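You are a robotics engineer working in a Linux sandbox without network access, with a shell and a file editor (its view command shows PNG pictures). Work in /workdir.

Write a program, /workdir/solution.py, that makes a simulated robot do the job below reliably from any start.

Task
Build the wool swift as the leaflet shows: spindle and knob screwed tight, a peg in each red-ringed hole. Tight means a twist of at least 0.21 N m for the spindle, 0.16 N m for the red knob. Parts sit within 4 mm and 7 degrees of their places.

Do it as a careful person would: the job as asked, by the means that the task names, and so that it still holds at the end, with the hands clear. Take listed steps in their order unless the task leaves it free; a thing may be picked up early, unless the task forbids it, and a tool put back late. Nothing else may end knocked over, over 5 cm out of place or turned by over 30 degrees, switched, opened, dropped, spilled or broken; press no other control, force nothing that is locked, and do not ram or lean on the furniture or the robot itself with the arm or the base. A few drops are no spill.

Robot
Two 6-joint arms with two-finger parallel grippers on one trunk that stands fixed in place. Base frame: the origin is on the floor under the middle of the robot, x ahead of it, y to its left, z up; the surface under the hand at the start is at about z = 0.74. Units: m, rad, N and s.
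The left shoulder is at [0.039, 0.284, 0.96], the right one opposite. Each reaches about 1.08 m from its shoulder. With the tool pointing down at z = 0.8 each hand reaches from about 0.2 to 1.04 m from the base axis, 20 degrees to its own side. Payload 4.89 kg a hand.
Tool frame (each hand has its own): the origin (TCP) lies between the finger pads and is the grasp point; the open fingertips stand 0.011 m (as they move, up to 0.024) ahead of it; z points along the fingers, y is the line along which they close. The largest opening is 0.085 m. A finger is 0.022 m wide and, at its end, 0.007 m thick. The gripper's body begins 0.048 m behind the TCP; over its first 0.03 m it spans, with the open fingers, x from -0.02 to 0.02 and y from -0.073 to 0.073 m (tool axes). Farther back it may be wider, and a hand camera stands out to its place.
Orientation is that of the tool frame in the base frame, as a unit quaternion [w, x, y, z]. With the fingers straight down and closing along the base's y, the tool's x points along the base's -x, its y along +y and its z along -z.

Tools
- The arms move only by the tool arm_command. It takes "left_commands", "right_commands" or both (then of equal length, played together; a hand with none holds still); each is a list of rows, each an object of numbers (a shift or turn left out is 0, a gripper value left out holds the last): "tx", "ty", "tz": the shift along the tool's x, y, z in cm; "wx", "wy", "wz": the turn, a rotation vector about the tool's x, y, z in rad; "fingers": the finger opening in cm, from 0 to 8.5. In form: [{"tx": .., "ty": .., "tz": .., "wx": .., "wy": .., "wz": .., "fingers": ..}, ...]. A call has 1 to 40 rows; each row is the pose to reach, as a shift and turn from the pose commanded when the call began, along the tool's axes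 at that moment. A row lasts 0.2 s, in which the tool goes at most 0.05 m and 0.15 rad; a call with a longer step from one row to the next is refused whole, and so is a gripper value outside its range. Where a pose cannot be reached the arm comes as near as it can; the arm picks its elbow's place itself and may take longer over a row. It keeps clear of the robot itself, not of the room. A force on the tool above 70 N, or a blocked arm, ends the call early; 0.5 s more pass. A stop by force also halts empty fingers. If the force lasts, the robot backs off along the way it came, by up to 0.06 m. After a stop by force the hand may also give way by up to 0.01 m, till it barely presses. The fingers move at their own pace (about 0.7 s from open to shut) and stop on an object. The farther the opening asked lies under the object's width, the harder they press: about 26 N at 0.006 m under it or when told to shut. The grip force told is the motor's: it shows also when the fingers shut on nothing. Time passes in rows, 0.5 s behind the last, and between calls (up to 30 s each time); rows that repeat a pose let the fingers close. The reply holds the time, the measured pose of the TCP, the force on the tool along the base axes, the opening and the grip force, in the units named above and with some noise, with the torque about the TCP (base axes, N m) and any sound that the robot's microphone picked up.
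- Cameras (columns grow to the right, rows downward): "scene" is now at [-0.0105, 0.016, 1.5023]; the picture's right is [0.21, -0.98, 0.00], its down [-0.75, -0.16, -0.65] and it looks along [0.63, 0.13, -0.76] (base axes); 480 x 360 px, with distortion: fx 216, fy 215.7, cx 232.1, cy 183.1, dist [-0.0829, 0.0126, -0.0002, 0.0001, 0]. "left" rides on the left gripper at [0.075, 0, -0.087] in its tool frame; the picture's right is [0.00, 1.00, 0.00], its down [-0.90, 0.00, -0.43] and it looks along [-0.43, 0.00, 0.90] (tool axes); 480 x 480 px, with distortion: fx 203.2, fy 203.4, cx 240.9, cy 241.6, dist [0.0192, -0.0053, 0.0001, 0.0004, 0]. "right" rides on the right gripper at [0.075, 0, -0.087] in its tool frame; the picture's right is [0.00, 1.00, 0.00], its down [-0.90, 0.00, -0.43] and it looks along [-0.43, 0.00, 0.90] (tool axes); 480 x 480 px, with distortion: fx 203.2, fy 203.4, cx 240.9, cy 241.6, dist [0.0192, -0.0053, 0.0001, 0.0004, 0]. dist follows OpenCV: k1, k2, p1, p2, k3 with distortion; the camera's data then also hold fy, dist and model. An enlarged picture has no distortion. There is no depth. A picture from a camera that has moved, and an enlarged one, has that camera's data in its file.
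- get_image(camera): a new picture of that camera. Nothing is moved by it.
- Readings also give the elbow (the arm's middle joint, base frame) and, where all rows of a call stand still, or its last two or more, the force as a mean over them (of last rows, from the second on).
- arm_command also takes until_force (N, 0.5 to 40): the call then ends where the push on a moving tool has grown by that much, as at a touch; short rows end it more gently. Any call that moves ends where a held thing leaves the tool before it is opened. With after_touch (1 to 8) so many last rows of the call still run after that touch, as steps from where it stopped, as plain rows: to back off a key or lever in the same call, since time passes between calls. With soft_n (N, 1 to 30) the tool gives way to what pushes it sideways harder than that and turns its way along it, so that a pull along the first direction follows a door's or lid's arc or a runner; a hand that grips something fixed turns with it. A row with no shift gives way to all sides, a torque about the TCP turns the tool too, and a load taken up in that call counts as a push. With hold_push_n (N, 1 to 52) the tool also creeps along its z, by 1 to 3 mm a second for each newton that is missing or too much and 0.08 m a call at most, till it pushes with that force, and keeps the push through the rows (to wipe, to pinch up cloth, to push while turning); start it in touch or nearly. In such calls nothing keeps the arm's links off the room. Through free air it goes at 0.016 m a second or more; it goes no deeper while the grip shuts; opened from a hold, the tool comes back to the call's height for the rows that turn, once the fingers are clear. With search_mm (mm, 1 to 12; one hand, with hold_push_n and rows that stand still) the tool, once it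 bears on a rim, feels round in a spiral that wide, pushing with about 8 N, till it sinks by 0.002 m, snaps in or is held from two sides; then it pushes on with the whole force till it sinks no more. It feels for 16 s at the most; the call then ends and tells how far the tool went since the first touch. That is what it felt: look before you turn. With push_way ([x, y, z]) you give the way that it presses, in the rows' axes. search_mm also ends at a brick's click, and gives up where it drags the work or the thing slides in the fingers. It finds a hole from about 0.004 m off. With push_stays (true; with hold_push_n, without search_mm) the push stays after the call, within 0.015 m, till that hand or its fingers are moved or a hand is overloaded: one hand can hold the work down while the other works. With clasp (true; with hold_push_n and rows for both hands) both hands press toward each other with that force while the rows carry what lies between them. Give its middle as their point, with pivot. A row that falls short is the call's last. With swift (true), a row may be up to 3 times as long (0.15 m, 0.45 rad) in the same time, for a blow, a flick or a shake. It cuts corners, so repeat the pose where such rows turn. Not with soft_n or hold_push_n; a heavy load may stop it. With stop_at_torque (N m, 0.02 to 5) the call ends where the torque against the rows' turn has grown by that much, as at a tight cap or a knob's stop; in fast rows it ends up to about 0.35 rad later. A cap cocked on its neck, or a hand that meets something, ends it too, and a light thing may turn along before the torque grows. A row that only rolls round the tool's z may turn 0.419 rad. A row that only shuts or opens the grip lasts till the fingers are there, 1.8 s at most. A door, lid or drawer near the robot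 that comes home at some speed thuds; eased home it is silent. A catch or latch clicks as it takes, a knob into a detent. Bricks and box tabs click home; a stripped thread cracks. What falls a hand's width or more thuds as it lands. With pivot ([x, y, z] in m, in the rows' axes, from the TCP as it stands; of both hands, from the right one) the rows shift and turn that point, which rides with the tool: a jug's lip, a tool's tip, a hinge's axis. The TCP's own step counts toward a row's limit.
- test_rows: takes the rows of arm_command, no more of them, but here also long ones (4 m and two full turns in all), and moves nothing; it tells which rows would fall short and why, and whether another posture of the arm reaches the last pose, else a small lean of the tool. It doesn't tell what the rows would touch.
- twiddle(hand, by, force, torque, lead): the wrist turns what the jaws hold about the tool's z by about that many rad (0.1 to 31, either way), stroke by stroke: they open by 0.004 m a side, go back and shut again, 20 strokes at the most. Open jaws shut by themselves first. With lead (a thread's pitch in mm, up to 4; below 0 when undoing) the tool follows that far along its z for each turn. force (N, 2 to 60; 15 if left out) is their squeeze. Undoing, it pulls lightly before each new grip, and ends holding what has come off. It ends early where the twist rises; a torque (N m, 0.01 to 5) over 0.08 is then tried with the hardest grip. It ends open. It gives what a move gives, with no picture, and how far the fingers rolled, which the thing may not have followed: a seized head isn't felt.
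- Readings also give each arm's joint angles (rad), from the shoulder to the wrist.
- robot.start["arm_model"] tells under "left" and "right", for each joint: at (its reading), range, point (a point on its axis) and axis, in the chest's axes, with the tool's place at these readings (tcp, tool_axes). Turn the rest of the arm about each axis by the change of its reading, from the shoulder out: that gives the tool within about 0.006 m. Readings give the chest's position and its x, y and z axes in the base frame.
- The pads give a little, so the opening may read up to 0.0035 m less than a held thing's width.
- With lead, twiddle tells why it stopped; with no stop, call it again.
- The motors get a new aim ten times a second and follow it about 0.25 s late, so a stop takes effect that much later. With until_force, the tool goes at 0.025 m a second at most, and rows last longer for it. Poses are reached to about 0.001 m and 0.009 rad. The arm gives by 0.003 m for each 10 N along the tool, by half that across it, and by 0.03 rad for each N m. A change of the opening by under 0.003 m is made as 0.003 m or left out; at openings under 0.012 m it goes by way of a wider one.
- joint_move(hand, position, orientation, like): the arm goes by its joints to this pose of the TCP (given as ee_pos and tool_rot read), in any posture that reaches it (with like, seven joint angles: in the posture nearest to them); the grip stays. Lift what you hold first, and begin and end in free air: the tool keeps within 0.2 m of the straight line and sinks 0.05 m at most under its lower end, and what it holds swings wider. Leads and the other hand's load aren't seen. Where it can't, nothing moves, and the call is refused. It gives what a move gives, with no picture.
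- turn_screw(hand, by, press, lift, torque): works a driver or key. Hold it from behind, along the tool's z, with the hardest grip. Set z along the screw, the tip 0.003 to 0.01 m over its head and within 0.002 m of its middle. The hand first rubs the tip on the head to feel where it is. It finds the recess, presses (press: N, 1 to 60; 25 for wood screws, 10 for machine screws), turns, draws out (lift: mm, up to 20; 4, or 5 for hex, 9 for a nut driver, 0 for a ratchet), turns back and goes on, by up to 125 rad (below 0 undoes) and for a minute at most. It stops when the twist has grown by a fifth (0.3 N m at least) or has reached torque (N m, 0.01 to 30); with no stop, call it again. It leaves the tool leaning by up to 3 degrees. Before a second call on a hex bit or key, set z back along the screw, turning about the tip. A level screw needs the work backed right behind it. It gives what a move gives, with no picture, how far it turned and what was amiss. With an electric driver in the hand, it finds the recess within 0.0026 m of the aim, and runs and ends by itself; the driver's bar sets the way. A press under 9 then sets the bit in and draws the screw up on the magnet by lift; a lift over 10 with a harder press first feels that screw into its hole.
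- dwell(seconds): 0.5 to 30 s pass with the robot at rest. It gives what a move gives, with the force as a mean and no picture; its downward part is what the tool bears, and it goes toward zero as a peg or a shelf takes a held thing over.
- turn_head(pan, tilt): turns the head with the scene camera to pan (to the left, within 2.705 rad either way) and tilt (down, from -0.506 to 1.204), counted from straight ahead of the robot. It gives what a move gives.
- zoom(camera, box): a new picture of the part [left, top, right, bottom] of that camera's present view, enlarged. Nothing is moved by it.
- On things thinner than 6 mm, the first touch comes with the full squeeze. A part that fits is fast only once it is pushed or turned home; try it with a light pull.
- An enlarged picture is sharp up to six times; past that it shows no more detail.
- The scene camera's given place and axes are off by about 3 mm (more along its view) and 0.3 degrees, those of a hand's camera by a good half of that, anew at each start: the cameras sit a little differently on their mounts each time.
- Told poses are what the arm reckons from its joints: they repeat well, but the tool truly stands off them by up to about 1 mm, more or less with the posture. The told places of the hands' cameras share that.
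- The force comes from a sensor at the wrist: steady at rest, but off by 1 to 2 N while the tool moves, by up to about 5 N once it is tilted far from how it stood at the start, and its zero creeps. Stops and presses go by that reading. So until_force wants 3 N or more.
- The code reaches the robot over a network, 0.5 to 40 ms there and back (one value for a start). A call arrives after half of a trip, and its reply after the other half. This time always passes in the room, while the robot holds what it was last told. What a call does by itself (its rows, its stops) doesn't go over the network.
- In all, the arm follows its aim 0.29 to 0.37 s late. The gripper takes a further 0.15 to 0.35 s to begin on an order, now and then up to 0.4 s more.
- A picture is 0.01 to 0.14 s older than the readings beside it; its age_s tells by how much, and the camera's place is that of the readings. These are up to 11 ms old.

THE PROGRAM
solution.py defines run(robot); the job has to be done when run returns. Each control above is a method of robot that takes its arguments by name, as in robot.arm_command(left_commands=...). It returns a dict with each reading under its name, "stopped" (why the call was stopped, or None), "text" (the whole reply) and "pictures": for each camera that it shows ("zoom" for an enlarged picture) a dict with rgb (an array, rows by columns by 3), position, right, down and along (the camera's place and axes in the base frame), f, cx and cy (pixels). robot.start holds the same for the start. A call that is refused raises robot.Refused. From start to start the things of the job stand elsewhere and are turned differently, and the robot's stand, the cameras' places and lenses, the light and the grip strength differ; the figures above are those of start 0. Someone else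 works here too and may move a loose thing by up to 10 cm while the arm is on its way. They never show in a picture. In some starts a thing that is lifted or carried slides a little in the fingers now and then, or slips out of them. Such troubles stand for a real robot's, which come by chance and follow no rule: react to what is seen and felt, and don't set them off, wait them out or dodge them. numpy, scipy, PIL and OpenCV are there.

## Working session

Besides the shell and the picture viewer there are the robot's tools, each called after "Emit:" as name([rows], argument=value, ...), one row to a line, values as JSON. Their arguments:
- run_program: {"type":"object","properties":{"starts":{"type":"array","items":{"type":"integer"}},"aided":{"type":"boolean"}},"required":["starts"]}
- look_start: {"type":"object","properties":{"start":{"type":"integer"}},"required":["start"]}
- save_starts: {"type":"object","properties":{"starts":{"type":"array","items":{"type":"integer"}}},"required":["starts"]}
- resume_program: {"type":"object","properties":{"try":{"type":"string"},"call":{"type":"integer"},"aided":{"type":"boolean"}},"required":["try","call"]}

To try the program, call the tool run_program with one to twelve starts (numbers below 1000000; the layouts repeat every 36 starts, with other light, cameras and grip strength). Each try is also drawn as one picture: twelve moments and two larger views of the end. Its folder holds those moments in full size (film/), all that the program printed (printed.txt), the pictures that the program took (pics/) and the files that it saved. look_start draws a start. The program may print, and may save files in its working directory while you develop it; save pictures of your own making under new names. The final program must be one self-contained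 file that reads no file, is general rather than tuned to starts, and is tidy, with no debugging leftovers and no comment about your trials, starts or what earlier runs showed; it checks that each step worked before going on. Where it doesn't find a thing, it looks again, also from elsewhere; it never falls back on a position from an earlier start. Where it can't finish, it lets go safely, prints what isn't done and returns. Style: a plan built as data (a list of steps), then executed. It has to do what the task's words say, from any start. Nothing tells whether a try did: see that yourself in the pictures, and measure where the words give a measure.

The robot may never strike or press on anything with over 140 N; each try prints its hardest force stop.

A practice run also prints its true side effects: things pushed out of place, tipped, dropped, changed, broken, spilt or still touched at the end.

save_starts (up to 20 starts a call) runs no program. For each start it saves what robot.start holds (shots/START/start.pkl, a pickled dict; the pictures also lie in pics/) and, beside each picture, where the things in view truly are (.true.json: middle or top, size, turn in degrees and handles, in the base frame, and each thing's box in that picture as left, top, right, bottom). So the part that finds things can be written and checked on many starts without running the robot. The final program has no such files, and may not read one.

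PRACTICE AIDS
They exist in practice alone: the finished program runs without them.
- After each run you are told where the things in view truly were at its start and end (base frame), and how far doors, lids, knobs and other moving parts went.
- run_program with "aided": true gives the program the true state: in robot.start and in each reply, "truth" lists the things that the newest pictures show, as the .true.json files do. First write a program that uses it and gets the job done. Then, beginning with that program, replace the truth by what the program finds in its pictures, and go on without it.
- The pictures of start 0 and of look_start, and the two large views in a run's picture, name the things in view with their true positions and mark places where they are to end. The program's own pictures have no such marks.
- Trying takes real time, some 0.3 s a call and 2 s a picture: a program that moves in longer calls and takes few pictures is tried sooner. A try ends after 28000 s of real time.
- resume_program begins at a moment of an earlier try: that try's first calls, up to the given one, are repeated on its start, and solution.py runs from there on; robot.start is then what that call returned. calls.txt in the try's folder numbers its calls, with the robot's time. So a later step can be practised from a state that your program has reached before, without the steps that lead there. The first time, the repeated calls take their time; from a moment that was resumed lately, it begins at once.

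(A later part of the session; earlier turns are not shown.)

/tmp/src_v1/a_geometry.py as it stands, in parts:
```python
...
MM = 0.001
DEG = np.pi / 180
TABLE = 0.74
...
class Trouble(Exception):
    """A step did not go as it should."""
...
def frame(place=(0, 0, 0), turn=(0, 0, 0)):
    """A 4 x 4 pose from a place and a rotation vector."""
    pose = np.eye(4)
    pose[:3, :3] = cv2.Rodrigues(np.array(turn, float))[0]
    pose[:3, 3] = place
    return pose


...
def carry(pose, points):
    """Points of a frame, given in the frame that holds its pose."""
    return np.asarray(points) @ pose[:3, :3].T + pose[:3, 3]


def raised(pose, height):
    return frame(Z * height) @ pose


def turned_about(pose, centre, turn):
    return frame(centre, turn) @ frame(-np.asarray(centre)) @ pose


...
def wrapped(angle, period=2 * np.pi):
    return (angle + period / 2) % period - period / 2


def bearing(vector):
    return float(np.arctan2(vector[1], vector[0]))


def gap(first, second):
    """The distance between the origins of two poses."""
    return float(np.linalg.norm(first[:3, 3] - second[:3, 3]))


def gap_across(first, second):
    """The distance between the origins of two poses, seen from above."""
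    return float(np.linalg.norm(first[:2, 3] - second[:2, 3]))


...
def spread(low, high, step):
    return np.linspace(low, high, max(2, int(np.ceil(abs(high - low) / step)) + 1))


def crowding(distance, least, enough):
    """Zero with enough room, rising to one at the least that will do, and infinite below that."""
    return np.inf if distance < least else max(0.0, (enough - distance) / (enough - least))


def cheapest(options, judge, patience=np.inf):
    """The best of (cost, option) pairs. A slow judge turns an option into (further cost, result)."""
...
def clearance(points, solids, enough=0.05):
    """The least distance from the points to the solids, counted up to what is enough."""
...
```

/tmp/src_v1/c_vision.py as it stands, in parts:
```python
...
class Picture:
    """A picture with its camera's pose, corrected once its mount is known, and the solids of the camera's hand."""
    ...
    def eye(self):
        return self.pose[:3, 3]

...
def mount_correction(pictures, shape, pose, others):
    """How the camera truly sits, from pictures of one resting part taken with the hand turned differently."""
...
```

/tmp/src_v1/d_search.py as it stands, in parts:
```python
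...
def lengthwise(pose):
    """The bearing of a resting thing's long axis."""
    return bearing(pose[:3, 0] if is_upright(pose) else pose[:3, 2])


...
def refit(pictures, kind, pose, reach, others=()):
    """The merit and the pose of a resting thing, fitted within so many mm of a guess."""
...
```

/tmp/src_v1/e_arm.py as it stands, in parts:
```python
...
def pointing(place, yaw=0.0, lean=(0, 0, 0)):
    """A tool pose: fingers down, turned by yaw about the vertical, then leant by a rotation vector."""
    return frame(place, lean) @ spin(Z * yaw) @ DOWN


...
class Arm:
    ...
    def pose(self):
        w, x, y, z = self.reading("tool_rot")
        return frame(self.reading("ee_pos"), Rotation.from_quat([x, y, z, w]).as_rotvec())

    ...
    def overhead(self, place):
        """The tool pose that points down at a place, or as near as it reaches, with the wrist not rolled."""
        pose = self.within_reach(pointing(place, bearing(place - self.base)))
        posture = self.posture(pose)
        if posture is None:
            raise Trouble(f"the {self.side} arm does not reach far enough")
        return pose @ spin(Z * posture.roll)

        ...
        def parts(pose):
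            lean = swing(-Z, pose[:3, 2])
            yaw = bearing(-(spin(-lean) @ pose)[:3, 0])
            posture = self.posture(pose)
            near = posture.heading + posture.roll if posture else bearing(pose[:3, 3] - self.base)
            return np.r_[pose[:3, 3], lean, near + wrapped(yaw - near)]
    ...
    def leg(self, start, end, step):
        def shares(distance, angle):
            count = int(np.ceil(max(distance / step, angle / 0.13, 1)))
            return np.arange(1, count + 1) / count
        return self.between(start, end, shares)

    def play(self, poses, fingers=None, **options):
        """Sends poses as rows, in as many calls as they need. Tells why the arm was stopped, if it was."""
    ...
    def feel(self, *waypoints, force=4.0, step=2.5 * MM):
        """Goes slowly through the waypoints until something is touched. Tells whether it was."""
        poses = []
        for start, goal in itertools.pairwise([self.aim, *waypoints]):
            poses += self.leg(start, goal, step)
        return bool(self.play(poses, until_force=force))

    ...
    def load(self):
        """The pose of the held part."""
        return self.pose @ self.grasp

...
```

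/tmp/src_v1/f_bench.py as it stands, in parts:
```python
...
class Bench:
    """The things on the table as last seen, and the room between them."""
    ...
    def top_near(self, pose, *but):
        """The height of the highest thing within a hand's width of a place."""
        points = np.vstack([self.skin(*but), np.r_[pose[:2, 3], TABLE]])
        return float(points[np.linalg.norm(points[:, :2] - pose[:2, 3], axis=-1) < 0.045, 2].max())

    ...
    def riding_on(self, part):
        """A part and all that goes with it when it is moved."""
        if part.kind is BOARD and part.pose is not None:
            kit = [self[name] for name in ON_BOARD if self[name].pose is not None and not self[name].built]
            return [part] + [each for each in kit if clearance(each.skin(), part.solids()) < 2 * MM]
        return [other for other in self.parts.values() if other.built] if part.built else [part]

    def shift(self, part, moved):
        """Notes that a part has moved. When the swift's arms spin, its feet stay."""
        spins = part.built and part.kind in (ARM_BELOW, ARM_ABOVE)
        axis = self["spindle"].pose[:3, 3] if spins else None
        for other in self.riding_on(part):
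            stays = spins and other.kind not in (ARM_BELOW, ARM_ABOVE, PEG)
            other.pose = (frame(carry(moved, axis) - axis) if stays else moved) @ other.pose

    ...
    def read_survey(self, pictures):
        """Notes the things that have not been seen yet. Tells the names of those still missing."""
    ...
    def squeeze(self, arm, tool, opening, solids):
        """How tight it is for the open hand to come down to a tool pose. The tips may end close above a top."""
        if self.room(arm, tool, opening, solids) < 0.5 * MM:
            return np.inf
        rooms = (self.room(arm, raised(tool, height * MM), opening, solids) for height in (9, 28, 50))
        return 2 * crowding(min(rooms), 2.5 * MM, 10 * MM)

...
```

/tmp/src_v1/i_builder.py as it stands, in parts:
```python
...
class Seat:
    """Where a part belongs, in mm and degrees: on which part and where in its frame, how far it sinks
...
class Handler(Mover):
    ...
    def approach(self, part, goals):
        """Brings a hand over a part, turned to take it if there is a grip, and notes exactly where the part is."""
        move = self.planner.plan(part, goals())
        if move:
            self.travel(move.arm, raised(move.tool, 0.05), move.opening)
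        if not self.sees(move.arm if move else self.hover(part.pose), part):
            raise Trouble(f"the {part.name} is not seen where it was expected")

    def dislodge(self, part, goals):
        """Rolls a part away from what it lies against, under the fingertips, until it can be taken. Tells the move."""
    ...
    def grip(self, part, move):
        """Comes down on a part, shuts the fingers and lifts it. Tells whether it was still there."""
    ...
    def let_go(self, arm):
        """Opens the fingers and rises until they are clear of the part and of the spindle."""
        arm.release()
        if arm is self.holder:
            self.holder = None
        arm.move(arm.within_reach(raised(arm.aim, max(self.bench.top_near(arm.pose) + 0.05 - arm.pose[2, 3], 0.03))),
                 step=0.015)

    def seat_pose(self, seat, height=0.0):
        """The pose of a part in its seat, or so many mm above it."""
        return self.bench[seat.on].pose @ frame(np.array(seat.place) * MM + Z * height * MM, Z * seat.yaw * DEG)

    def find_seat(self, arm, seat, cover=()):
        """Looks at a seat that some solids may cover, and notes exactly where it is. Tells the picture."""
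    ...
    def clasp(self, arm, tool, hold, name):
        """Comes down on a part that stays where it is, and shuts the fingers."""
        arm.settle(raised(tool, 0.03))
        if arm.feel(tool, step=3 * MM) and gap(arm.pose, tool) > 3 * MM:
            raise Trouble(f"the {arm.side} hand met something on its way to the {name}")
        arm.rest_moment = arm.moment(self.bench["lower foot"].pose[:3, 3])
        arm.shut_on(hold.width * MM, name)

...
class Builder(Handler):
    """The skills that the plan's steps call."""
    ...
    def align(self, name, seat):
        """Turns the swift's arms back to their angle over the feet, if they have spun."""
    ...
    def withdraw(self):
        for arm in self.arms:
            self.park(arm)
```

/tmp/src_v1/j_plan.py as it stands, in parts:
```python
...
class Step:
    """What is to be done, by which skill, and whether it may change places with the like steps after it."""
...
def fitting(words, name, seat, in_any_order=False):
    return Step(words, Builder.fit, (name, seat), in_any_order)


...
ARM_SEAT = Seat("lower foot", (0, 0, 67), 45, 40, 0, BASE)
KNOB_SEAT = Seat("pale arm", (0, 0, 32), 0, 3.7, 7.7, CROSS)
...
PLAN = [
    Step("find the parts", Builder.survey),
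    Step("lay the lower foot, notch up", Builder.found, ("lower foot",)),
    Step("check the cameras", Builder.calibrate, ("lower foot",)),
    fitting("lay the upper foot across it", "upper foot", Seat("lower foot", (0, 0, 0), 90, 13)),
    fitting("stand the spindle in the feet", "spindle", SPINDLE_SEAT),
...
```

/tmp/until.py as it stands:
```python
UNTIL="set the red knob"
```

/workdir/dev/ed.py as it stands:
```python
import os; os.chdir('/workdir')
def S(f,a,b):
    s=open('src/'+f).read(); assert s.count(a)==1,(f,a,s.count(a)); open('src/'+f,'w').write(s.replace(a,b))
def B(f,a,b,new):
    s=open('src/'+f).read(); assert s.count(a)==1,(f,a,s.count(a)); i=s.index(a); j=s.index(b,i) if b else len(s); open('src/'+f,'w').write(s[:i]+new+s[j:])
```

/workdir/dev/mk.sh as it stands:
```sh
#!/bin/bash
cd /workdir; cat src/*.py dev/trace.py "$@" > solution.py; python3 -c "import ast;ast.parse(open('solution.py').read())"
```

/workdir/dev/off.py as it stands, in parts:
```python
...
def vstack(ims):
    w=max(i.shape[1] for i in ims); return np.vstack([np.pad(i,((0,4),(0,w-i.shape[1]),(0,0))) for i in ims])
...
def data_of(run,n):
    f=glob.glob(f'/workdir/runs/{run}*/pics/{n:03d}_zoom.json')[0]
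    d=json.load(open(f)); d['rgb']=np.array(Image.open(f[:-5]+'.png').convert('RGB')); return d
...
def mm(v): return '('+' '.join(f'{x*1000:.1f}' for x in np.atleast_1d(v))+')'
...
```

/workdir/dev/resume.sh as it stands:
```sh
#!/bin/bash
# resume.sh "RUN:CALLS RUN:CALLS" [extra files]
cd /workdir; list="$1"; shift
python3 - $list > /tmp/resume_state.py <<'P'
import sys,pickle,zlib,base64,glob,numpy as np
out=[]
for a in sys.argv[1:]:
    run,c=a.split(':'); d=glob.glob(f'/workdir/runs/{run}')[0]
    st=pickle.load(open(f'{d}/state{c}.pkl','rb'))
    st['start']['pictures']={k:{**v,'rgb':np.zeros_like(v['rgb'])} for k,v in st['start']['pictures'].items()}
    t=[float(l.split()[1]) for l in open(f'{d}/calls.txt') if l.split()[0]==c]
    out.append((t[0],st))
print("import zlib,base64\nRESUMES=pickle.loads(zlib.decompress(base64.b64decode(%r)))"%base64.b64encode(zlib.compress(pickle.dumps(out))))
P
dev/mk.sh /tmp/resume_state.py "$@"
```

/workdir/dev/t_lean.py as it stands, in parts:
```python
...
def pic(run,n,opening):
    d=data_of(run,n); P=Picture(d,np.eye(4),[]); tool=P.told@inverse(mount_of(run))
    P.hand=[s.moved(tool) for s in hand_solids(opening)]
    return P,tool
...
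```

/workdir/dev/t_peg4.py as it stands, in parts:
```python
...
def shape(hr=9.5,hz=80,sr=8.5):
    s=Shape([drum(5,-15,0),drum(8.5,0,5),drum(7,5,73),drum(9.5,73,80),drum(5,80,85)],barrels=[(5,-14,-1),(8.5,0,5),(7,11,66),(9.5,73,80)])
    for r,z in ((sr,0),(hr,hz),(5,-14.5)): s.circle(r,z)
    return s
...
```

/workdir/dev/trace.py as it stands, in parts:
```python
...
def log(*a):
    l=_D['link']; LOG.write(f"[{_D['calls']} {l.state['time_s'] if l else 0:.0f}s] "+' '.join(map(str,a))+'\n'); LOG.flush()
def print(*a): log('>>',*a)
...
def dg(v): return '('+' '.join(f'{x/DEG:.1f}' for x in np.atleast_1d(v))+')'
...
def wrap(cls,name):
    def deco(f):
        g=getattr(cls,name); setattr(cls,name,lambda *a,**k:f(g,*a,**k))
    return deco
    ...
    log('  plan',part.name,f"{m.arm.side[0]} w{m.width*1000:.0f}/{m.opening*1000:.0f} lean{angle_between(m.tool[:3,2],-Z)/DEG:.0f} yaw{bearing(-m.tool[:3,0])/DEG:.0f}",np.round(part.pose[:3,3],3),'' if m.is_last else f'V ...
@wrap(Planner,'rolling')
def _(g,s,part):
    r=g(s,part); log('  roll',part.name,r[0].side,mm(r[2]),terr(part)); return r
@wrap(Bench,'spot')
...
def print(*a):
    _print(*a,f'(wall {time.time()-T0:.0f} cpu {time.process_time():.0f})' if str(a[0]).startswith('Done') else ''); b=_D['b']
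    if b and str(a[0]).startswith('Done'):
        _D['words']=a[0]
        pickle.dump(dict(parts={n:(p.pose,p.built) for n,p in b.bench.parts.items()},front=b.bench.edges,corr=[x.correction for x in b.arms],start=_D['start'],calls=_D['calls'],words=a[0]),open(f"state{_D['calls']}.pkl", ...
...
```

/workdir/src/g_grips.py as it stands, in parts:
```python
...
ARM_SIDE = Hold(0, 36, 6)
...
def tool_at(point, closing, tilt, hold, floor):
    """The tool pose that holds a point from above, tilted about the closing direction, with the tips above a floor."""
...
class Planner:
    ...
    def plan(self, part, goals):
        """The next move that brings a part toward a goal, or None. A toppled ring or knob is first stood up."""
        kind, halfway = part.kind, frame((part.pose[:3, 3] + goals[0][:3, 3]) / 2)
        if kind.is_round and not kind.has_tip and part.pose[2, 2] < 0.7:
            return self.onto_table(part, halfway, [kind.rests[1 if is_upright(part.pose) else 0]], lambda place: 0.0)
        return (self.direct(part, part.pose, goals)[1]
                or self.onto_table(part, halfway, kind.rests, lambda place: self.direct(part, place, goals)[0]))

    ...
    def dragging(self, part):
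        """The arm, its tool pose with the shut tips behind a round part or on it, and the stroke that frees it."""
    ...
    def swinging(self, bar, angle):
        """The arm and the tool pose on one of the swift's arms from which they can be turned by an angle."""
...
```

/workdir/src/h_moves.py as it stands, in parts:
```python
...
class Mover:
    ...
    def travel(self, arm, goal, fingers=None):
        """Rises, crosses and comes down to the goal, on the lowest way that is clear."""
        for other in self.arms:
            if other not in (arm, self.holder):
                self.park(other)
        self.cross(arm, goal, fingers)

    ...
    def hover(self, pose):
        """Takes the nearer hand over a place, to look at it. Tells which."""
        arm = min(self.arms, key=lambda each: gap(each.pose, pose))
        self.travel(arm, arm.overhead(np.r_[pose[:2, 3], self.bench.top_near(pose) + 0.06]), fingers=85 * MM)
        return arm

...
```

```bash
cd /workdir && cat > dev/q3.py <<'E'
exec(open('/workdir/dev/ed.py').read())
S('g_grips.py','np.array([0, 15, 28, 40, 50]) * DEG','np.array([0, 15, 28, 38, 46, 53]) * DEG')
B('g_grips.py','    def swinging(self, bar, angle):',None,'''    def swinging(self, bars, angles):
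        """The arm, its tool pose on one of the swift's arms, and one of the angles by which they are free to turn."""
        centre, solids, options = bars[0].pose[:3, 3], self.bench.solids(), []
        loose = self.bench.solids(*self.bench.riding_on(bars[0]))
        for angle in angles:
            sweep = [carry(turned_about(bar.pose, centre, Z * turn), bar.kind.shape.skin)
                     for bar in bars for turn in spread(0, angle, 3 * DEG)[1:]]
            cost = abs(angle) + crowding(clearance(np.vstack(sweep), loose), 2 * MM, 15 * MM)
            for arm, bar, side, flip in itertools.product(self.arms, bars, (1, -1), (1, -1)):
                tool = tool_at(carry(bar.pose, X * side * 0.088), flip * bar.pose[:3, 1], 0, ARM_SIDE, TABLE)
                strain = arm.strain(tool) + arm.strain(turned_about(tool, centre, Z * angle))
                options.append((cost + strain, (arm, tool, angle)))
        choice = cheapest(options, lambda each: (self.bench.squeeze(*each[:2], ARM_SIDE.opening, solids), each))[1]
        if choice is None:
            raise Trouble("there is no room to turn the arms")
        return choice
''')
S('f_bench.py','''    def may_rest(self, part, pose):''','''    def is_under_arms(self, place):
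        """Whether the swift has its arms, and they can hide a place or keep a hand from it."""
        bar = self["pale arm"]
        return bar.built and place[2] < bar.pose[2, 3] and gap_across(frame(place), bar.pose) < 0.3

    def may_rest(self, part, pose):''')
S('i_builder.py','''        """Finds a part and picks it up. Tells the move that the grip was chosen for."""''',
'''        """Finds a part and picks it up. Tells the move that the grip was chosen for.
        If it is nowhere to be seen, the swift's arms are turned to show what they hid."""''')
S('i_builder.py','''                    return move
        raise Trouble(f"the {part.name} was not found")
''','''                    return move
        if self.bench.is_under_arms(np.r_[part.lost_at[:2, 3], TABLE]):
            self.swing(lengthwise(self.bench["dark arm"].pose) + 45 * DEG)
        raise Trouble(f"the {part.name} was not found")
''')
S('i_builder.py','def approach(self, part, goals):','def approach(self, part, goals, reach=8):')
S('i_builder.py','self.hover(part.pose), part):','self.hover(part.pose), part, reach):')
B('i_builder.py','    def dislodge(self, part, goals):','    def grip(self','''    def dislodge(self, part, goals):
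        """Makes room round a part until it can be taken. Tells the move."""
        remedies = [self.uncover, self.drag] if self.bench.is_under_arms(part.pose[:3, 3]) else [self.drag]
        for remedy in remedies * 4:
            remedy(part)
            self.approach(part, goals, 12)
            move = self.planner.plan(part, goals())
            if move:
                return move
        raise Trouble(f"the {part.name} does not come clear")

    def uncover(self, part):
        """Turns the swift's arms so that a part on the table lies midway between two of them."""
        middle = carry(part.pose, part.kind.spots).mean(0)
        self.swing(bearing(middle - self.bench["spindle"].pose[:3, 3]) + 45 * DEG)

    def drag(self, part):
        """Draws a part a little way toward the open, with the shut fingertips."""
        arm, tool, stroke = self.planner.dragging(part)
        self.travel(arm, raised(tool, 0.02), fingers=0)
        touched = arm.feel(raised(tool, -5 * MM), step=2 * MM)
        pressed = raised(arm.aim, -1.5 * MM * touched)
        arm.play([pressed, *arm.leg(pressed, frame(stroke) @ pressed, 2 * MM)])
        arm.move(raised(arm.aim, 0.02), step=4 * MM)
        part.pose = frame(stroke * 0.7) @ part.pose

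    def swing(self, heading, period=90 * DEG, slack=6 * DEG):
        """Turns the swift's arms until the dark one has a bearing, or one that is whole periods from it."""
        bars = [self.bench["dark arm"], self.bench["pale arm"]]
        for _ in range(4):
            self.find_seat(self.hover(bars[0].pose), Seat("dark arm", (0, 0, 0), marks=("pale arm",)))
            centre, error = bars[0].pose[:3, 3], wrapped(heading - lengthwise(bars[0].pose), period)
            if abs(error) < slack:
                return
            arm, tool, angle = self.planner.swinging(bars, (error, error - np.copysign(period, error)))
            self.travel(arm, raised(tool, 0.035), ARM_SIDE.opening)
            self.clasp(arm, tool, ARM_SIDE, "swift's arm")
            arm.play([turned_about(tool, centre, Z * turn) for turn in spread(0, angle, 1.5 * DEG)])
            self.bench.shift(bars[0], turned_about(np.eye(4), centre, Z * angle))
            self.let_go(arm)
        raise Trouble("the arms do not stay at their angle")

''')
B('i_builder.py','    def align(self, name, seat):','    def withdraw(self','''    def align(self, seat):
        """Turns the swift's arms back to their angle over the feet, if they have spun."""
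        self.swing(lengthwise(self.seat_pose(seat)), np.pi, 3 * DEG)

''')
S('j_plan.py','''    fitting("set the red knob on the spindle", "knob", KNOB_SEAT),
''','''    Step("leave the feet's ends free", Builder.align, (ARM_SEAT,)),
    fitting("set the red knob on the spindle", "knob", KNOB_SEAT),
''')
S('j_plan.py','''Builder.align, ("dark arm", ARM_SEAT)),
    fitting("put in peg 1"''','''Builder.align, (ARM_SEAT,)),
    fitting("put in peg 1"''')
S('j_plan.py','''Builder.align, ("dark arm", ARM_SEAT)),''','''Builder.align, (ARM_SEAT,)),''')
S('j_plan.py','''    Step("leave the feet's ends free", Builder.align, (ARM_SEAT,)),
    fitting("set the red knob on the spindle", "knob", KNOB_SEAT),
''','''    fitting("set the red knob on the spindle", "knob", KNOB_SEAT),
    Step("keep the arms off the feet's ends", Builder.align, (ARM_SEAT,)),
''')
S('j_plan.py','TRIES = 5','TRIES = 7')
E
python3 dev/q3.py
sed -i "s/@wrap(Planner,'rolling')/@wrap(Planner,'dragging')/; s/log('  roll',part.name,r\[0\].side,mm(r\[2\]),terr(part))/log('  roll',part.name,r[0].side,f'lean{angle_between(r[1][:3,2],-Z)\/DEG:.0f} tip',mm(carry(r[1],Z*tip_reach(0))-part.pose[:3,3]),'stroke',mm(r[2]),np.round(part.pose[:3,3],3),terr(part))/" dev/trace.py
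cat >> dev/trace.py <<'E'
@wrap(Planner,'swinging')
def _(g,s,*a):
    r=g(s,*a); log('  swing (roll)',r[0].side,dg(r[2])); return r
E
grep -n "dragging" -A3 dev/trace.py; python3 dev/lint.py | grep -v "unused local"; sed -n 1,60p runs/048_start33/calls.txt | awk '{printf "%s:%s ",$1,$4}'; python3 - <<'E'
import pickle
d=pickle.load(open('/workdir/shots/33/start.pkl','rb')); print(d.keys())
E
grep -n "" runs/048_start34/calls.txt | sed -n 262,272p
```

```text
86:@wrap(Planner,'dragging')
87-def _(g,s,part):
88-    r=g(s,part); log('  roll',part.name,r[0].side,f'lean{angle_between(r[1][:3,2],-Z)/DEG:.0f} tip',mm(carry(r[1],Z*tip_reach(0))-part.pose[:3,3]),'stroke',mm(r[2]),np.round(part.pose[:3,3],3),terr(part)); return r
89-@wrap(Bench,'spot')
unknown attributes ['Refused', 'start', 'x']
long lines 0 of 2182
1:arm_command 2:arm_command 3:zoom 4:zoom 5:arm_command 6:zoom 7:zoom 8:arm_command 9:arm_command 10:zoom 11:zoom 12:arm_command 13:zoom 14:zoom 15:arm_command 16:arm_command 17:zoom 18:arm_command 19:arm_command 20:zoom 21:arm_command 22:arm_command 23:arm_command 24:zoom 25:arm_command 26:arm_command 27:arm_command 28:zoom 29:arm_command 30:zoom 31:arm_command 32:zoom 33:arm_command 34:zoom 35:arm_command 36:zoom 37:arm_command 38:arm_command 39:arm_command 40:zoom 41:arm_command 42:zoom 43:arm_command 44:zoom 45:arm_command 46:zoom 47:zoom 48:arm_command 49:arm_command 50:zoom 51:arm_command 52:arm_command 53:zoom 54:arm_command 55:arm_command 56:arm_command 57:zoom 58:arm_command 59:arm_command 60:arm_command dict_keys(['stopped', 'text', 'time_s', 'left_ee_pos', 'left_tool_rot', 'left_contact_force', 'left_torque', 'left_grip_width', 'left_grasp_force', 'left_joint angles', 'left_elbow', 'right_ee_pos', 'right_tool_rot', 'right_contact_force', 'right_torque', 'right_grip_width',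 'right_grasp_force', 'right_joint angles', 'right_elbow', 'chest position', 'chest axes', 'head pan, tilt', 'pictures', 'arm_model'])
262:262 958.6 s arm_command
263:263 958.6 s zoom
264:264 959.9 s arm_command
265:265 961.9 s arm_command
266:266 967.5 s arm_command
267:267 969.0 s arm_command
268:268 970.6 s arm_command
269:269 972.3 s arm_command
270:270 978.6 s arm_command
271:271 983.0 s arm_command
272:272 983.0 s zoom
```

```bash
cd /workdir && cat > dev/mkstate.py <<'E'
# mkstate.py RUN START CALL "last Done words" lostpart x y z  : a resume state for a clean run
exec(open('/workdir/dev/t_lean.py').read().split("if __name__")[0])
run,start,call,words,lost=sys.argv[1:6]; at=np.array(list(map(float,sys.argv[6:9]))); site=np.array(list(map(float,sys.argv[9:11])))
def pic2(n):
    P,tool=pic(run,n,0.085); Q=Picture(data_of(run,n),None,P.hand); Q.tool=tool; return Q
Z_=[int(l.split()[0]) for l in open(f'/workdir/runs/{run}/calls.txt') if l.split()[3]=='zoom']
b=Bench(); print(b.read_survey([pic2(n) for n in Z_[:8]]),b.edges)
P={n:pic2(n) for n in Z_[8:24]}
cal=[n for n in P if abs(P[n].tool[2,3]-0.838)<0.004 and np.linalg.norm(P[n].tool[:2,3]-site)<0.01][:8]; print(cal)
foot=b['lower foot']
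fits=[refit([P[n] for n in cal[:4]],foot.kind,frame((*site,TABLE),Z*y*DEG)@foot.kind.rests[0],10) for y in range(0,180,5)]
foot.pose=max(fits,key=lambda e:e[0])[1]; foot.built=True; print(foot.pose[:3,3],lengthwise(foot.pose)/DEG)
st=pickle.load(open(f'/workdir/shots/{start}/start.pkl','rb'))
corr={}
for group in (cal[:4],cal[4:]):
    side=json.load(open(f'/workdir/runs/{run}/pics/{group[0]:03d}_zoom.json')).get('camera') or ('left' if not corr and sys.argv[11]=='l' or 'right' in corr else 'right')
    corr[side]=mount_correction([P[n] for n in group],foot.kind.shape,foot.pose,b.solids(foot)); print(side,mm(corr[side][:3,3]))
for s in PLAN:
    if s.skill is Builder.fit:
        name,seat=s.arguments; b[name].pose=b[seat.on].pose@frame(np.array(seat.place)*MM,Z*seat.yaw*DEG); b[name].built=True
    if s.words==words: break
st['pictures']={k:{**v,'rgb':np.zeros_like(v['rgb'])} for k,v in st['pictures'].items() if k!='scene'}
pickle.dump(dict(parts={n:(None if n==lost else p.pose,p.built) for n,p in b.parts.items()},lost={lost:frame(at)},front=b.edges,corr=[corr['left'],corr['right']],start=st,calls=int(call),words=f'Done: {words}.'),open(f'/workdir/runs/{run}/state{call}.pkl','wb'))
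E
cat runs/048_start33/pics/030_zoom.json | head -c 600; echo; grep -n "Done\|Trouble" runs/048_start34/printed.txt | head -18 | tail -6
python3 - <<'E'
import json,glob
for run in ('048_start33','048_start34'):
    for f in sorted(glob.glob(f'/workdir/runs/{run}/pics/0[2-4]*_zoom.json')):
        d=json.load(open(f)); print(f[-13:-10],d.get('camera'),[round(x,3) for x in d['position']],end='; ')
    print()
E
```

```text
13:Done: screw the knob tight.
14:Done: set the arms between the feet.
15:Trouble: the right arm was stopped on its way: stopped in row 14 (right hand): the held thing left the tool; the commanded pose is now the measured one.
17:Trouble: the right arm fell short of its goal.
18:Trouble: the peg 1 is not seen where it was expected.
19:Trouble: the peg 1 is not seen where it was expected.
021 None [0.685, 0.485, 0.9]; 025 None [0.687, 0.485, 0.85]; 031 None [0.47, 0.102, 0.881]; 036 None [0.47, 0.103, 0.903]; 038 None [0.529, 0.061, 0.925]; 041 None [0.43, 0.095, 0.926]; 043 None [0.464, 0.196, 0.925]; 046 None [0.564, 0.161, 0.925]; 
022 None [0.69, 0.177, 0.901]; 025 None [0.69, 0.18, 0.851]; 030 None [0.443, 0.144, 0.88]; 035 None [0.443, 0.145, 0.902]; 038 None [0.506, 0.106, 0.924]; 040 None [0.404, 0.134, 0.925]; 043 None [0.433, 0.237, 0.924]; 045 None [0.535, 0.208, 0.925]; cat: runs/048_start33/pics/030_zoom.json: No such file or directory
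```

```bash
cd /workdir && cat > dev/q4.py <<'E'
exec(open('/workdir/dev/ed.py').read())
B('h_moves.py','    def hover(self, pose):','    def find_swift','''    def hover(self, pose):
        """Takes the nearer of the hands that reach it over a place, to look at it. Tells which."""
        place = np.r_[pose[:2, 3], self.bench.top_near(pose) + 0.06]
        able = [arm for arm in self.arms if np.isfinite(arm.strain(pointing(place, bearing(place - arm.base))))]
        arm = min(able or self.arms, key=lambda each: gap(each.pose, pose))
        self.travel(arm, arm.overhead(place), fingers=85 * MM)
        return arm

''')
E
python3 dev/q4.py
python3 dev/mkstate.py 048_start33 33 254 "lay the pale arm across it" collar 0.52 0.06 0.87 0.498 0.131 l & python3 dev/mkstate.py 048_start34 34 269 "set the arms between the feet" "peg 1" 0.47 0.05 0.85 0.466 0.171 l; wait
```

```text
Traceback (most recent call last):
  File "/workdir/dev/mkstate.py", line 7, in <module>
    b=Bench(); print(b.read_survey([pic2(n) for n in Z_[:8]]),b.edges)
                                    ~~~~^^^
  File "/workdir/dev/mkstate.py", line 5, in pic2
    P,tool=pic(run,n,0.085); Q=Picture(data_of(run,n),None,P.hand); Q.tool=tool; return Q
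           ~~~^^^^^^^^^^^^^
  File "<string>", line 11, in pic
  File "<string>", line 27, in data_of
IndexError: list index out of range
Traceback (most recent call last):
  File "/workdir/dev/mkstate.py", line 7, in <module>
    b=Bench(); print(b.read_survey([pic2(n) for n in Z_[:8]]),b.edges)
                                    ~~~~^^^
  File "/workdir/dev/mkstate.py", line 5, in pic2
    P,tool=pic(run,n,0.085); Q=Picture(data_of(run,n),None,P.hand); Q.tool=tool; return Q
           ~~~^^^^^^^^^^^^^
  File "<string>", line 11, in pic
  File "<string>", line 27, in data_of
IndexError: list index out of range
```

```bash
cd /workdir && python3 - <<'E'
s=open('dev/mkstate.py').read()
s=s.replace("""[int(l.split()[0]) for l in open(f'/workdir/runs/{run}/calls.txt') if l.split()[3]=='zoom']""","""sorted(int(f.split('/')[-1][:3]) for f in glob.glob(f'/workdir/runs/{run}/pics/*_zoom.json'))""")
open('dev/mkstate.py','w').write(s)
E
python3 dev/mkstate.py 048_start33 33 254 "lay the pale arm across it" collar 0.52 0.06 0.87 0.498 0.131 l > /tmp/a.txt 2>&1 & python3 dev/mkstate.py 048_start34 34 269 "set the arms between the feet" "peg 1" 0.47 0.05 0.85 0.466 0.171 l; wait; cat /tmp/a.txt
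```

```text
[] (np.float64(0.309), np.float64(-0.36600000000000005), np.float64(0.945))
[38, 40, 43, 45, 51, 54, 56, 59]
[0.4678 0.1697 0.753 ] 44.93084751590428
left (0.1 0.0 0.2)
right (0.9 0.4 -3.2)
[] (np.float64(0.357), np.float64(-0.36900000000000005), np.float64(0.945))
[38, 41, 43, 46, 52, 55, 57, 60]
[0.4976 0.1285 0.753 ] 45.04533597360901
left (-0.6 1.3 -0.5)
right (0.5 1.5 1.0)
```

```bash
cd /workdir && python3 - <<'E'
s=open('dev/trace.py').read()
if 'RECOVER' not in s:
    s+='''
_run2=run
'''
open('/tmp/until.py','w').write("UNTIL='set the red knob'\n")
open('/tmp/until2.py','w').write("UNTIL='put in peg 1'\n")
E
dev/resume.sh "048_start33:254 048_start34:269" /tmp/until.py; ls -la solution.py
```

```text
-rw-r--r-- 1 agent agent 128353 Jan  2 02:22 solution.py
```

Emit:
resume_program(try="048_start33", call=254, aided=true)

```text
start 33: the program ran to its end; ended at 869 s after 56 calls; force stops 0; side effects: none; picture: runs/050_start33/film.png
truly, at the start (base frame, m): lower foot middle [0.724, 0.481, 0.753], turned -9.0 degrees; upper foot middle [0.73, 0.033, 0.753], turned -11.0 degrees; wooden spacer middle [0.683, -0.139, 0.775], turned -93.0 degrees; bearing ring middle [0.656, -0.075, 0.768], turned -93.0 degrees; dark arm middle [0.835, 0.56, 0.749], turned 0.0 degrees; pale arm middle [0.707, 0.654, 0.749], turned 9.0 degrees; brass collar middle [0.603, -0.134, 0.768], turned -93.0 degrees; peg middle [0.866, -0.088, 0.798], turned -93.0 degrees; peg middle [0.862, -0.148, 0.798], turned -93.0 degrees; peg middle [0.811, -0.085, 0.798], turned -93.0 degrees; peg middle [0.807, -0.145, 0.798], turned -93.0 degrees; spindle middle [0.87, 0.247, 0.753], turned 67.0 degrees; red knob middle [0.747, -0.146,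 0.776], turned -93.0 degrees; parts board middle [0.729, -0.11, 0.752], turned -93.0 degrees
truly, at the end (base frame, m): lower foot middle [0.498, 0.131, 0.753], turned 45.0 degrees; upper foot middle [0.498, 0.131, 0.753], turned -45.0 degrees; wooden spacer middle [0.498, 0.131, 0.791], turned -75.0 degrees; bearing ring middle [0.498, 0.131, 0.806], turned -118.0 degrees; dark arm middle [0.498, 0.131, 0.82], turned -113.0 degrees; pale arm middle [0.498, 0.131, 0.82], turned -23.0 degrees; brass collar middle [0.498, 0.131, 0.833], turned -174.0 degrees; peg middle [0.866, -0.088, 0.798], turned -93.0 degrees; peg middle [0.862, -0.148, 0.798], turned -93.0 degrees; peg middle [0.811, -0.085, 0.798], turned -93.0 degrees; peg middle [0.807, -0.145, 0.798], turned -93.0 degrees; spindle middle [0.498, 0.131, 0.798], turned 173.0 degrees; red knob middle [0.498, 0.131, 0.86], turned -53.0 degrees; parts board middle [0.729, -0.11, 0.752], turned -93.0 degrees
0 troubles; [310 869s] >> Done: set the red knob on the spindle. (wall 663 cpu 22)
```

```bash
cd /workdir && cut -c1-170 runs/050_start33/log.txt; dev/resume.sh "048_start34:269" /tmp/until2.py
```

```text
[254 0s] >> Looking for the collar. 
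[261 750s]   spot collar p1-4 6s [0.54  0.021 0.744] err(1.6 -0.8 0.5); [0.532 0.022 0.753] err(-5.7 -0.4 9.0); 
[261 750s]   plan NONE collar [0.54  0.021 0.744]
[263 763s]   track ov005 collar OK 1.00/34 (-1.0 0.3 0.1) (0.0) err(0.5 -0.5 0.5) 
[263 763s]   plan NONE collar [0.539 0.022 0.744]
[265 769s]   track ov006 dark arm OK 0.98/168 (1.0 2.2 0.3) (0.1) err(0.6 -1.4 0.0) yaw0.1 
[265 769s]   swing (roll) left (-24.2)
[270 785s]   settle 3 (-0.1 -0.0 -0.6) (-0.0 0.1 0.0)
[271 788s]   feel l 4 free (0.1 0.5 0.5) F [ 1  0 -1]
[272 790s]   shut l (36.0) 26.2
[277 800s]   track ov007 dark arm OK 0.90/109 (-0.3 -0.2 0.4) (0.7) err(0.3 -0.6 0.0) yaw-0.3 
[277 800s]   plan collar l w26/42 lean12 yaw45 [0.539 0.022 0.744] 
[279 807s]   track ov008 collar OK 0.98/83 (0.7 0.1 0.1) (0.0) err(1.3 -0.3 0.5) 
[279 807s]   plan collar l w26/42 lean12 yaw45 [0.539 0.022 0.744] 
[281 813s]   feel l 4 free (-0.1 -0.2 0.1) F [ 2  0 -1]
[282 813s]   track ov009 collar OK 1.00/83 (0.2 0.0 0.0) (0.0) err(1.5 -0.3 0.5) 
[283 814s]   shut l (25.7) 27.1
[286 822s]   grasp ov010 collar 1.00/58 (-1.6 -1.0 0.0) (0.0 0.5 0.0) err(1.1 -0.5 0.0)
[286 822s]   track ov010 pale arm OK 1.00/63 (0.7 0.3 -0.0) (0.6) err(1.0 -0.3 0.0) yaw1.3 
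[289 826s]   settle 3 (-0.2 0.1 -0.1) (0.2 0.0 0.1)
[290 830s]   feel l 4 hit (0.4 -0.0 2.7) F [1 0 0]
[293 834s]   track ov011 pale arm OK 0.92/103 (-0.2 -0.5 0.4) (-0.7) err(0.8 -0.7 0.0) yaw0.6 
[293 834s]   track ov011 collar OK 1.00/76 (0.5 0.4 -0.2) (0.0) err(1.3 -0.3 0.5) 
[293 834s] >> Done: slide on the brass collar. (wall 633 cpu 19)
[293 834s]   plan knob r w34/50 lean0 yaw-0 [ 0.746 -0.148  0.776] 
[296 846s]   track ov012 knob OK 0.91/71 (0.6 0.8 0.4) (0.0) err(-0.3 -0.9 0.5) 
[296 846s]   plan knob r w34/50 lean0 yaw-0 [ 0.747 -0.147  0.776] 
[298 851s]   feel r 4 free (-0.2 0.3 -0.8) F [0 0 1]
[299 851s]   track ov013 knob OK 0.95/71 (0.2 0.0 0.2) (0.0) err(-0.1 -0.8 0.5) 
[300 852s]   shut r (33.5) 26.4
[303 860s]   grasp ov014 knob 0.92/62 (-0.1 -0.9 0.1) (-0.0 -0.8 -0.0) err(0.5 -1.8 0.0)
[303 860s]   track ov014 pale arm OK 0.93/88 (0.2 -0.5 0.1) (0.0) err(1.1 -1.2 0.0) yaw0.6 
[306 864s]   settle 3 (0.3 0.1 0.2) (-0.1 0.1 0.1)
[307 866s]   feel r 4 hit (-0.2 -0.0 3.1) F [0 0 0]
[310 869s]   track ov015 pale arm OK 0.96/100 (-0.2 -0.2 0.2) (0.2) err(0.9 -1.4 0.0) yaw-0.2 
[310 869s]   track ov015 knob OK 0.90/71 (-0.3 0.5 0.0) (0.0) err(0.6 -0.9 -0.3) 
[310 869s] >> Done: set the red knob on the spindle. (wall 663 cpu 22)
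```

Emit:
resume_program(try="048_start34", call=269, aided=true)

```text
start 34: the program ran to its end; ended at 1253 s after 114 calls; force stops 0; side effects: none; picture: runs/051_start34/film.png
truly, at the start (base frame, m): lower foot middle [0.7, 0.212, 0.753], turned 69.0 degrees; upper foot middle [0.905, 0.3, 0.753], turned -125.0 degrees; wooden spacer middle [0.664, -0.095, 0.775], turned -90.0 degrees; bearing ring middle [0.634, -0.034, 0.768], turned -90.0 degrees; dark arm middle [0.768, 0.523, 0.749], turned 2.0 degrees; pale arm middle [0.765, 0.638, 0.749], turned 6.0 degrees; brass collar middle [0.584, -0.096, 0.768], turned -90.0 degrees; peg middle [0.844, -0.032, 0.798], turned -90.0 degrees; peg middle [0.844, -0.092, 0.798], turned -90.0 degrees; peg middle [0.789, -0.033, 0.798], turned -90.0 degrees; peg middle [0.789, -0.093, 0.798], turned -90.0 degrees; spindle middle [0.885, 0.1, 0.753], turned 93.0 degrees; red knob middle [0.729, -0.098, 0.776], turned -90.0 degrees; parts board middle [0.709, -0.063, 0.752], turned -90.0 degrees
truly, at the end (base frame, m): lower foot middle [0.467, 0.173, 0.753], turned 45.0 degrees; upper foot middle [0.467, 0.173, 0.753], turned 135.0 degrees; wooden spacer middle [0.467, 0.173, 0.791], turned -85.0 degrees; bearing ring middle [0.467, 0.173, 0.806], turned -117.0 degrees; dark arm middle [0.467, 0.173, 0.82], turned -132.0 degrees; pale arm middle [0.467, 0.172, 0.82], turned -42.0 degrees; peg middle [0.844, -0.032, 0.798], turned -90.0 degrees; peg middle [0.844, -0.092, 0.798], turned -90.0 degrees; peg middle [0.789, -0.033, 0.798], turned -90.0 degrees; peg middle [0.568, 0.283, 0.863], turned 81.0 degrees; spindle middle [0.467, 0.173, 0.798], turned 163.0 degrees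; red knob middle [0.467, 0.173, 0.852], turned -85.0 degrees; sieve plate middle [0.61, -0.78, 0.752], turned -90.0 degrees; lavender basket middle [0.67, -0.695, 0.775], turned -90.0 degrees; spirit burner middle [0.615, -0.865, 0.762], turned -90.0 degrees; parts board middle [0.709, -0.063, 0.752], turned -90.0 degrees
11 troubles; [383 1253s] >> Done: put in peg 1. (wall 1352 cpu 60)
```

```bash
cd /workdir; cut -c1-190 runs/051_start34/log.txt
```

```text
[269 0s] >> Looking for the peg 1. 
[276 982s]   spot peg 1 p1-4 8s [ 0.789 -0.098  0.773] err(-54.1 -19.6 6.9); [0.467 0.022 0.837] err(-14.3 -55.9 106.5) tilt104; 
[276 982s]   plan peg 1 r w19/35 lean24 yaw92 [ 0.789 -0.098  0.773] 
[278 994s]   track ov005 peg 1 NO 0.37/90 (-3.1 3.3 0.0) (0.0) err(-54.1 -19.6 6.9) colour 0.84
[278 994s]   loose peg 1 False 0.40 tilt 23 err(-54.1 -19.6 6.9)
[278 994s] >> Trouble: the peg 1 is not seen where it was expected. 
[278 994s]   plan peg 1 l w19/35 lean24 yaw-48 [0.467 0.022 0.837] 
[281 1006s]   track ov006 peg 1 NO 0.49/76 (-0.2 3.2 0.0) (4.5) err(-14.3 -55.9 106.5) tilt104 colour 0.00
[281 1006s]   loose peg 1 False 0.41 tilt 33 err(-14.3 -55.9 106.5) tilt104
[281 1006s] >> Trouble: the peg 1 is not seen where it was expected. 
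[281 1006s]   plan peg 1 l w19/35 lean12 yaw44 [0.621 0.174 0.837] 
[283 1011s]   track ov007 peg 1 NO 0.26/98 (-0.7 -7.9 0.1) (0.2) err(166.8 96.0 105.0) tilt104 colour 0.50
[283 1011s]   loose peg 1 False 0.27 tilt 36 err(166.8 96.0 105.0) tilt104
[283 1011s] >> Trouble: the peg 1 is not seen where it was expected. 
[296 1030s]   spot peg 1 p8-15 11s [0.623 0.167 0.837] err(169.9 65.6 106.2) tilt104; [ 0.623 -0.129  0.772] err(-200.4 -92.2 -25.0); 
[296 1030s]   plan peg 1 l w19/35 lean0 yaw-29 [0.623 0.167 0.837] 
[299 1052s]   track ov016 peg 1 NO 0.15/95 (-4.4 2.0 0.1) (4.3) err(169.9 65.6 106.2) tilt104 colour 0.43
[299 1052s]   loose peg 1 False 0.20 tilt 33 err(169.9 65.6 106.2) tilt104
[299 1052s] >> Trouble: the peg 1 is not seen where it was expected. 
[299 1052s]   plan peg 1 l w19/35 lean36 yaw174 [ 0.623 -0.129  0.772] 
[301 1059s]   track ov017 peg 1 NO 0.44/103 (-6.7 -7.0 0.0) (4.3) err(-200.4 -92.2 -25.0) colour 0.00
[301 1059s]   loose peg 1 False 0.24 tilt 89 err(-200.4 -92.2 -25.0)
[301 1059s] >> Trouble: the peg 1 is not seen where it was expected. 
[301 1059s]   plan peg 1 l w14/30 lean36 yaw2 [0.53  0.947 0.748] 
[304 1070s]   track ov018 peg 1 NO 0.36/107 (7.1 -1.0 0.2) (-5.0) err(95.3 855.9 -11.0) tilt104 colour 0.00
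[304 1070s]   loose peg 1 False 0.20 tilt 89 err(95.3 855.9 -11.0) tilt104
[304 1070s] >> Trouble: the peg 1 is not seen where it was expected. 
[321 1102s]   spot peg 1 p19-28 14s [0.467 0.021 0.839] err(-8.1 -61.5 111.3) tilt104; [0.321 0.17  0.839] err(-137.6 71.7 111.0) tilt104; 
[321 1102s]   plan peg 1 l w19/35 lean0 yaw-31 [0.321 0.17  0.839] 
[323 1121s]   track ov029 peg 1 NO 0.33/96 (-1.7 7.4 0.1) (0.0) err(-137.6 71.7 111.0) tilt104 colour 0.50
[323 1121s]   loose peg 1 False 0.40 tilt 20 err(-137.6 71.7 111.0) tilt104
[323 1121s] >> Trouble: the peg 1 is not seen where it was expected. 
[323 1121s]   plan NONE peg 1 [0.586 0.145 0.748]
[325 1125s]   track ov030 peg 1 NO 0.00/0 (0.0 0.0 0.0) (0.0) err(151.9 52.2 -11.0) tilt104 colour 0.50
[325 1125s]   loose peg 1 False 0.00 tilt 89 err(151.9 52.2 -11.0) tilt104
[325 1125s] >> Trouble: the peg 1 is not seen where it was expected. 
[325 1125s]   plan NONE peg 1 [0.667 0.143 0.748]
[327 1128s]   track ov031 peg 1 NO 0.00/0 (0.0 0.0 0.0) (0.0) err(163.9 51.9 -11.0) tilt104 colour 0.00
[327 1128s]   loose peg 1 False 0.00 tilt 89 err(163.9 51.9 -11.0) tilt104
[327 1128s] >> Trouble: the peg 1 is not seen where it was expected. 
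[329 1131s]   track ov032 dark arm OK 0.87/115 (-1.0 2.7 0.5) (-1.0) err(0.8 1.4 0.0) yaw-1.0 
[329 1131s]   swing (roll) left (-44.0)
[332 1138s]   feel l 4 free (-0.1 0.3 -0.0) F [0 1 0]
[333 1140s]   shut l (36.4) 38.4
[338 1152s]   track ov033 dark arm OK 0.84/139 (0.0 0.5 0.3) (-0.7) err(0.8 1.9 0.0) yaw-0.7 
[338 1152s] >> Trouble: the peg 1 was not found. 
[349 1169s]   track ov038 lower foot OK 0.85/145 (-0.1 -1.1 0.0) (-0.6) err(0.7 0.9 0.0) yaw0.4 
[349 1169s] >> Looking for the peg 1. 
[356 1184s]   spot peg 1 p39-42 8s [0.469 0.038 0.748] err(0.8 -19.6 -11.0) tilt104; [0.473 0.127 0.748] err(1.9 0.1 -11.0) tilt104; 
[356 1184s]   plan peg 1 r w14/30 lean24 yaw88 [0.469 0.038 0.748] VIA [0.66 0.15]
[358 1203s]   track ov043 peg 1 NO 0.27/107 (0.3 1.9 0.2) (0.5) err(0.8 -19.6 -11.0) tilt104 colour 1.00
[358 1203s]   loose peg 1 False 0.38 tilt 89 err(0.8 -19.6 -11.0) tilt104
[358 1203s] >> Trouble: the peg 1 is not seen where it was expected. 
[358 1203s]   plan peg 1 l w14/30 lean36 yaw-93 [0.473 0.127 0.748] 
[361 1217s]   track ov044 peg 1 NO 0.46/84 (-3.7 3.6 -0.2) (4.4) err(1.9 0.1 -11.0) tilt104 colour 1.00
[361 1217s]   loose peg 1 True 0.90 tilt 105 err(1.7 1.0 0.9) tilt104
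[361 1217s]   plan peg 1 l w14/30 lean53 yaw-90 [0.471 0.126 0.77 ] 
[363 1222s]   feel l 4 free (0.9 -0.3 0.5) F [2 1 0]
[364 1222s]   track ov045 peg 1 OK 0.93/104 (0.1 -0.5 -0.1) (-0.0) err(1.8 0.5 0.9) tilt104 
[365 1223s]   shut l (14.0) 37.7
[368 1232s]   grasp ov046 peg 1 0.96/57 (-2.2 1.2 1.0) (0.0 -1.5 -0.1) err(0.3 1.4 -0.1) tilt3
[368 1232s]   track ov046 dark arm OK 0.92/163 (1.4 1.9 -0.7) (4.8) err(1.2 0.8 0.0) yaw-0.5 
[370 1235s]   grasp ov047 peg 1 0.86/62 (2.2 0.1 0.4) (-0.0 -0.8 0.0) err(-1.1 0.8 0.3) tilt1
[370 1235s]   track ov047 dark arm OK 0.94/161 (-0.0 -0.2 -0.7) (0.0) err(1.2 0.6 0.0) yaw-0.5 
[373 1239s]   settle 3 (0.1 0.4 0.0) (0.0 -0.0 -0.0)
[374 1242s]   feel l 4 hit (-0.1 0.5 8.2) F [3 0 1]
[376 1244s]   feel l 4 hit (-0.5 -0.3 7.5) F [ 3 -1  2]
[378 1247s]   feel l 4 hit (0.3 -0.4 7.2) F [ 1 -2 -1]
[380 1250s]   feel l 4 free (0.0 0.0 0.5) F [ 2 -1  0]
[383 1253s]   track ov048 dark arm OK 0.92/119 (0.3 -0.3 -1.1) (-0.7) err(1.5 0.3 0.0) yaw-0.2 
[383 1253s]   track ov048 peg 1 OK 1.00/47 (-0.2 0.4 0.0) (0.0) err(1.1 1.7 0.5) 
[383 1253s] >> Done: put in peg 1. (wall 1352 cpu 60)
```

```bash
cd /workdir && cp dev/solution_v2.py /tmp/v2.py && cat src/*.py > dev/solution_v3a.py && grep -c " spot " runs/0*/log.txt | grep -v ":0" | tr '\n' ' '; ls runs/*/p001.pkl | wc -l; du -sh runs; df -h /workdir | tail -1
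```

```text
runs/034_start15/log.txt:7 runs/034_start18/log.txt:12 runs/036_start15/log.txt:14 runs/036_start18/log.txt:11 runs/037_start37/log.txt:16 runs/037_start38/log.txt:2 runs/038_start11/log.txt:3 runs/039_start11/log.txt:4 runs/040_start11/log.txt:4 runs/041_start37/log.txt:9 runs/042_start37/log.txt:1 runs/045_start22/log.txt:1 runs/050_start33/log.txt:1 runs/051_start34/log.txt:4 46
4.3G	runs
/dev/vda        252G  5.7G   76G   8% /
```

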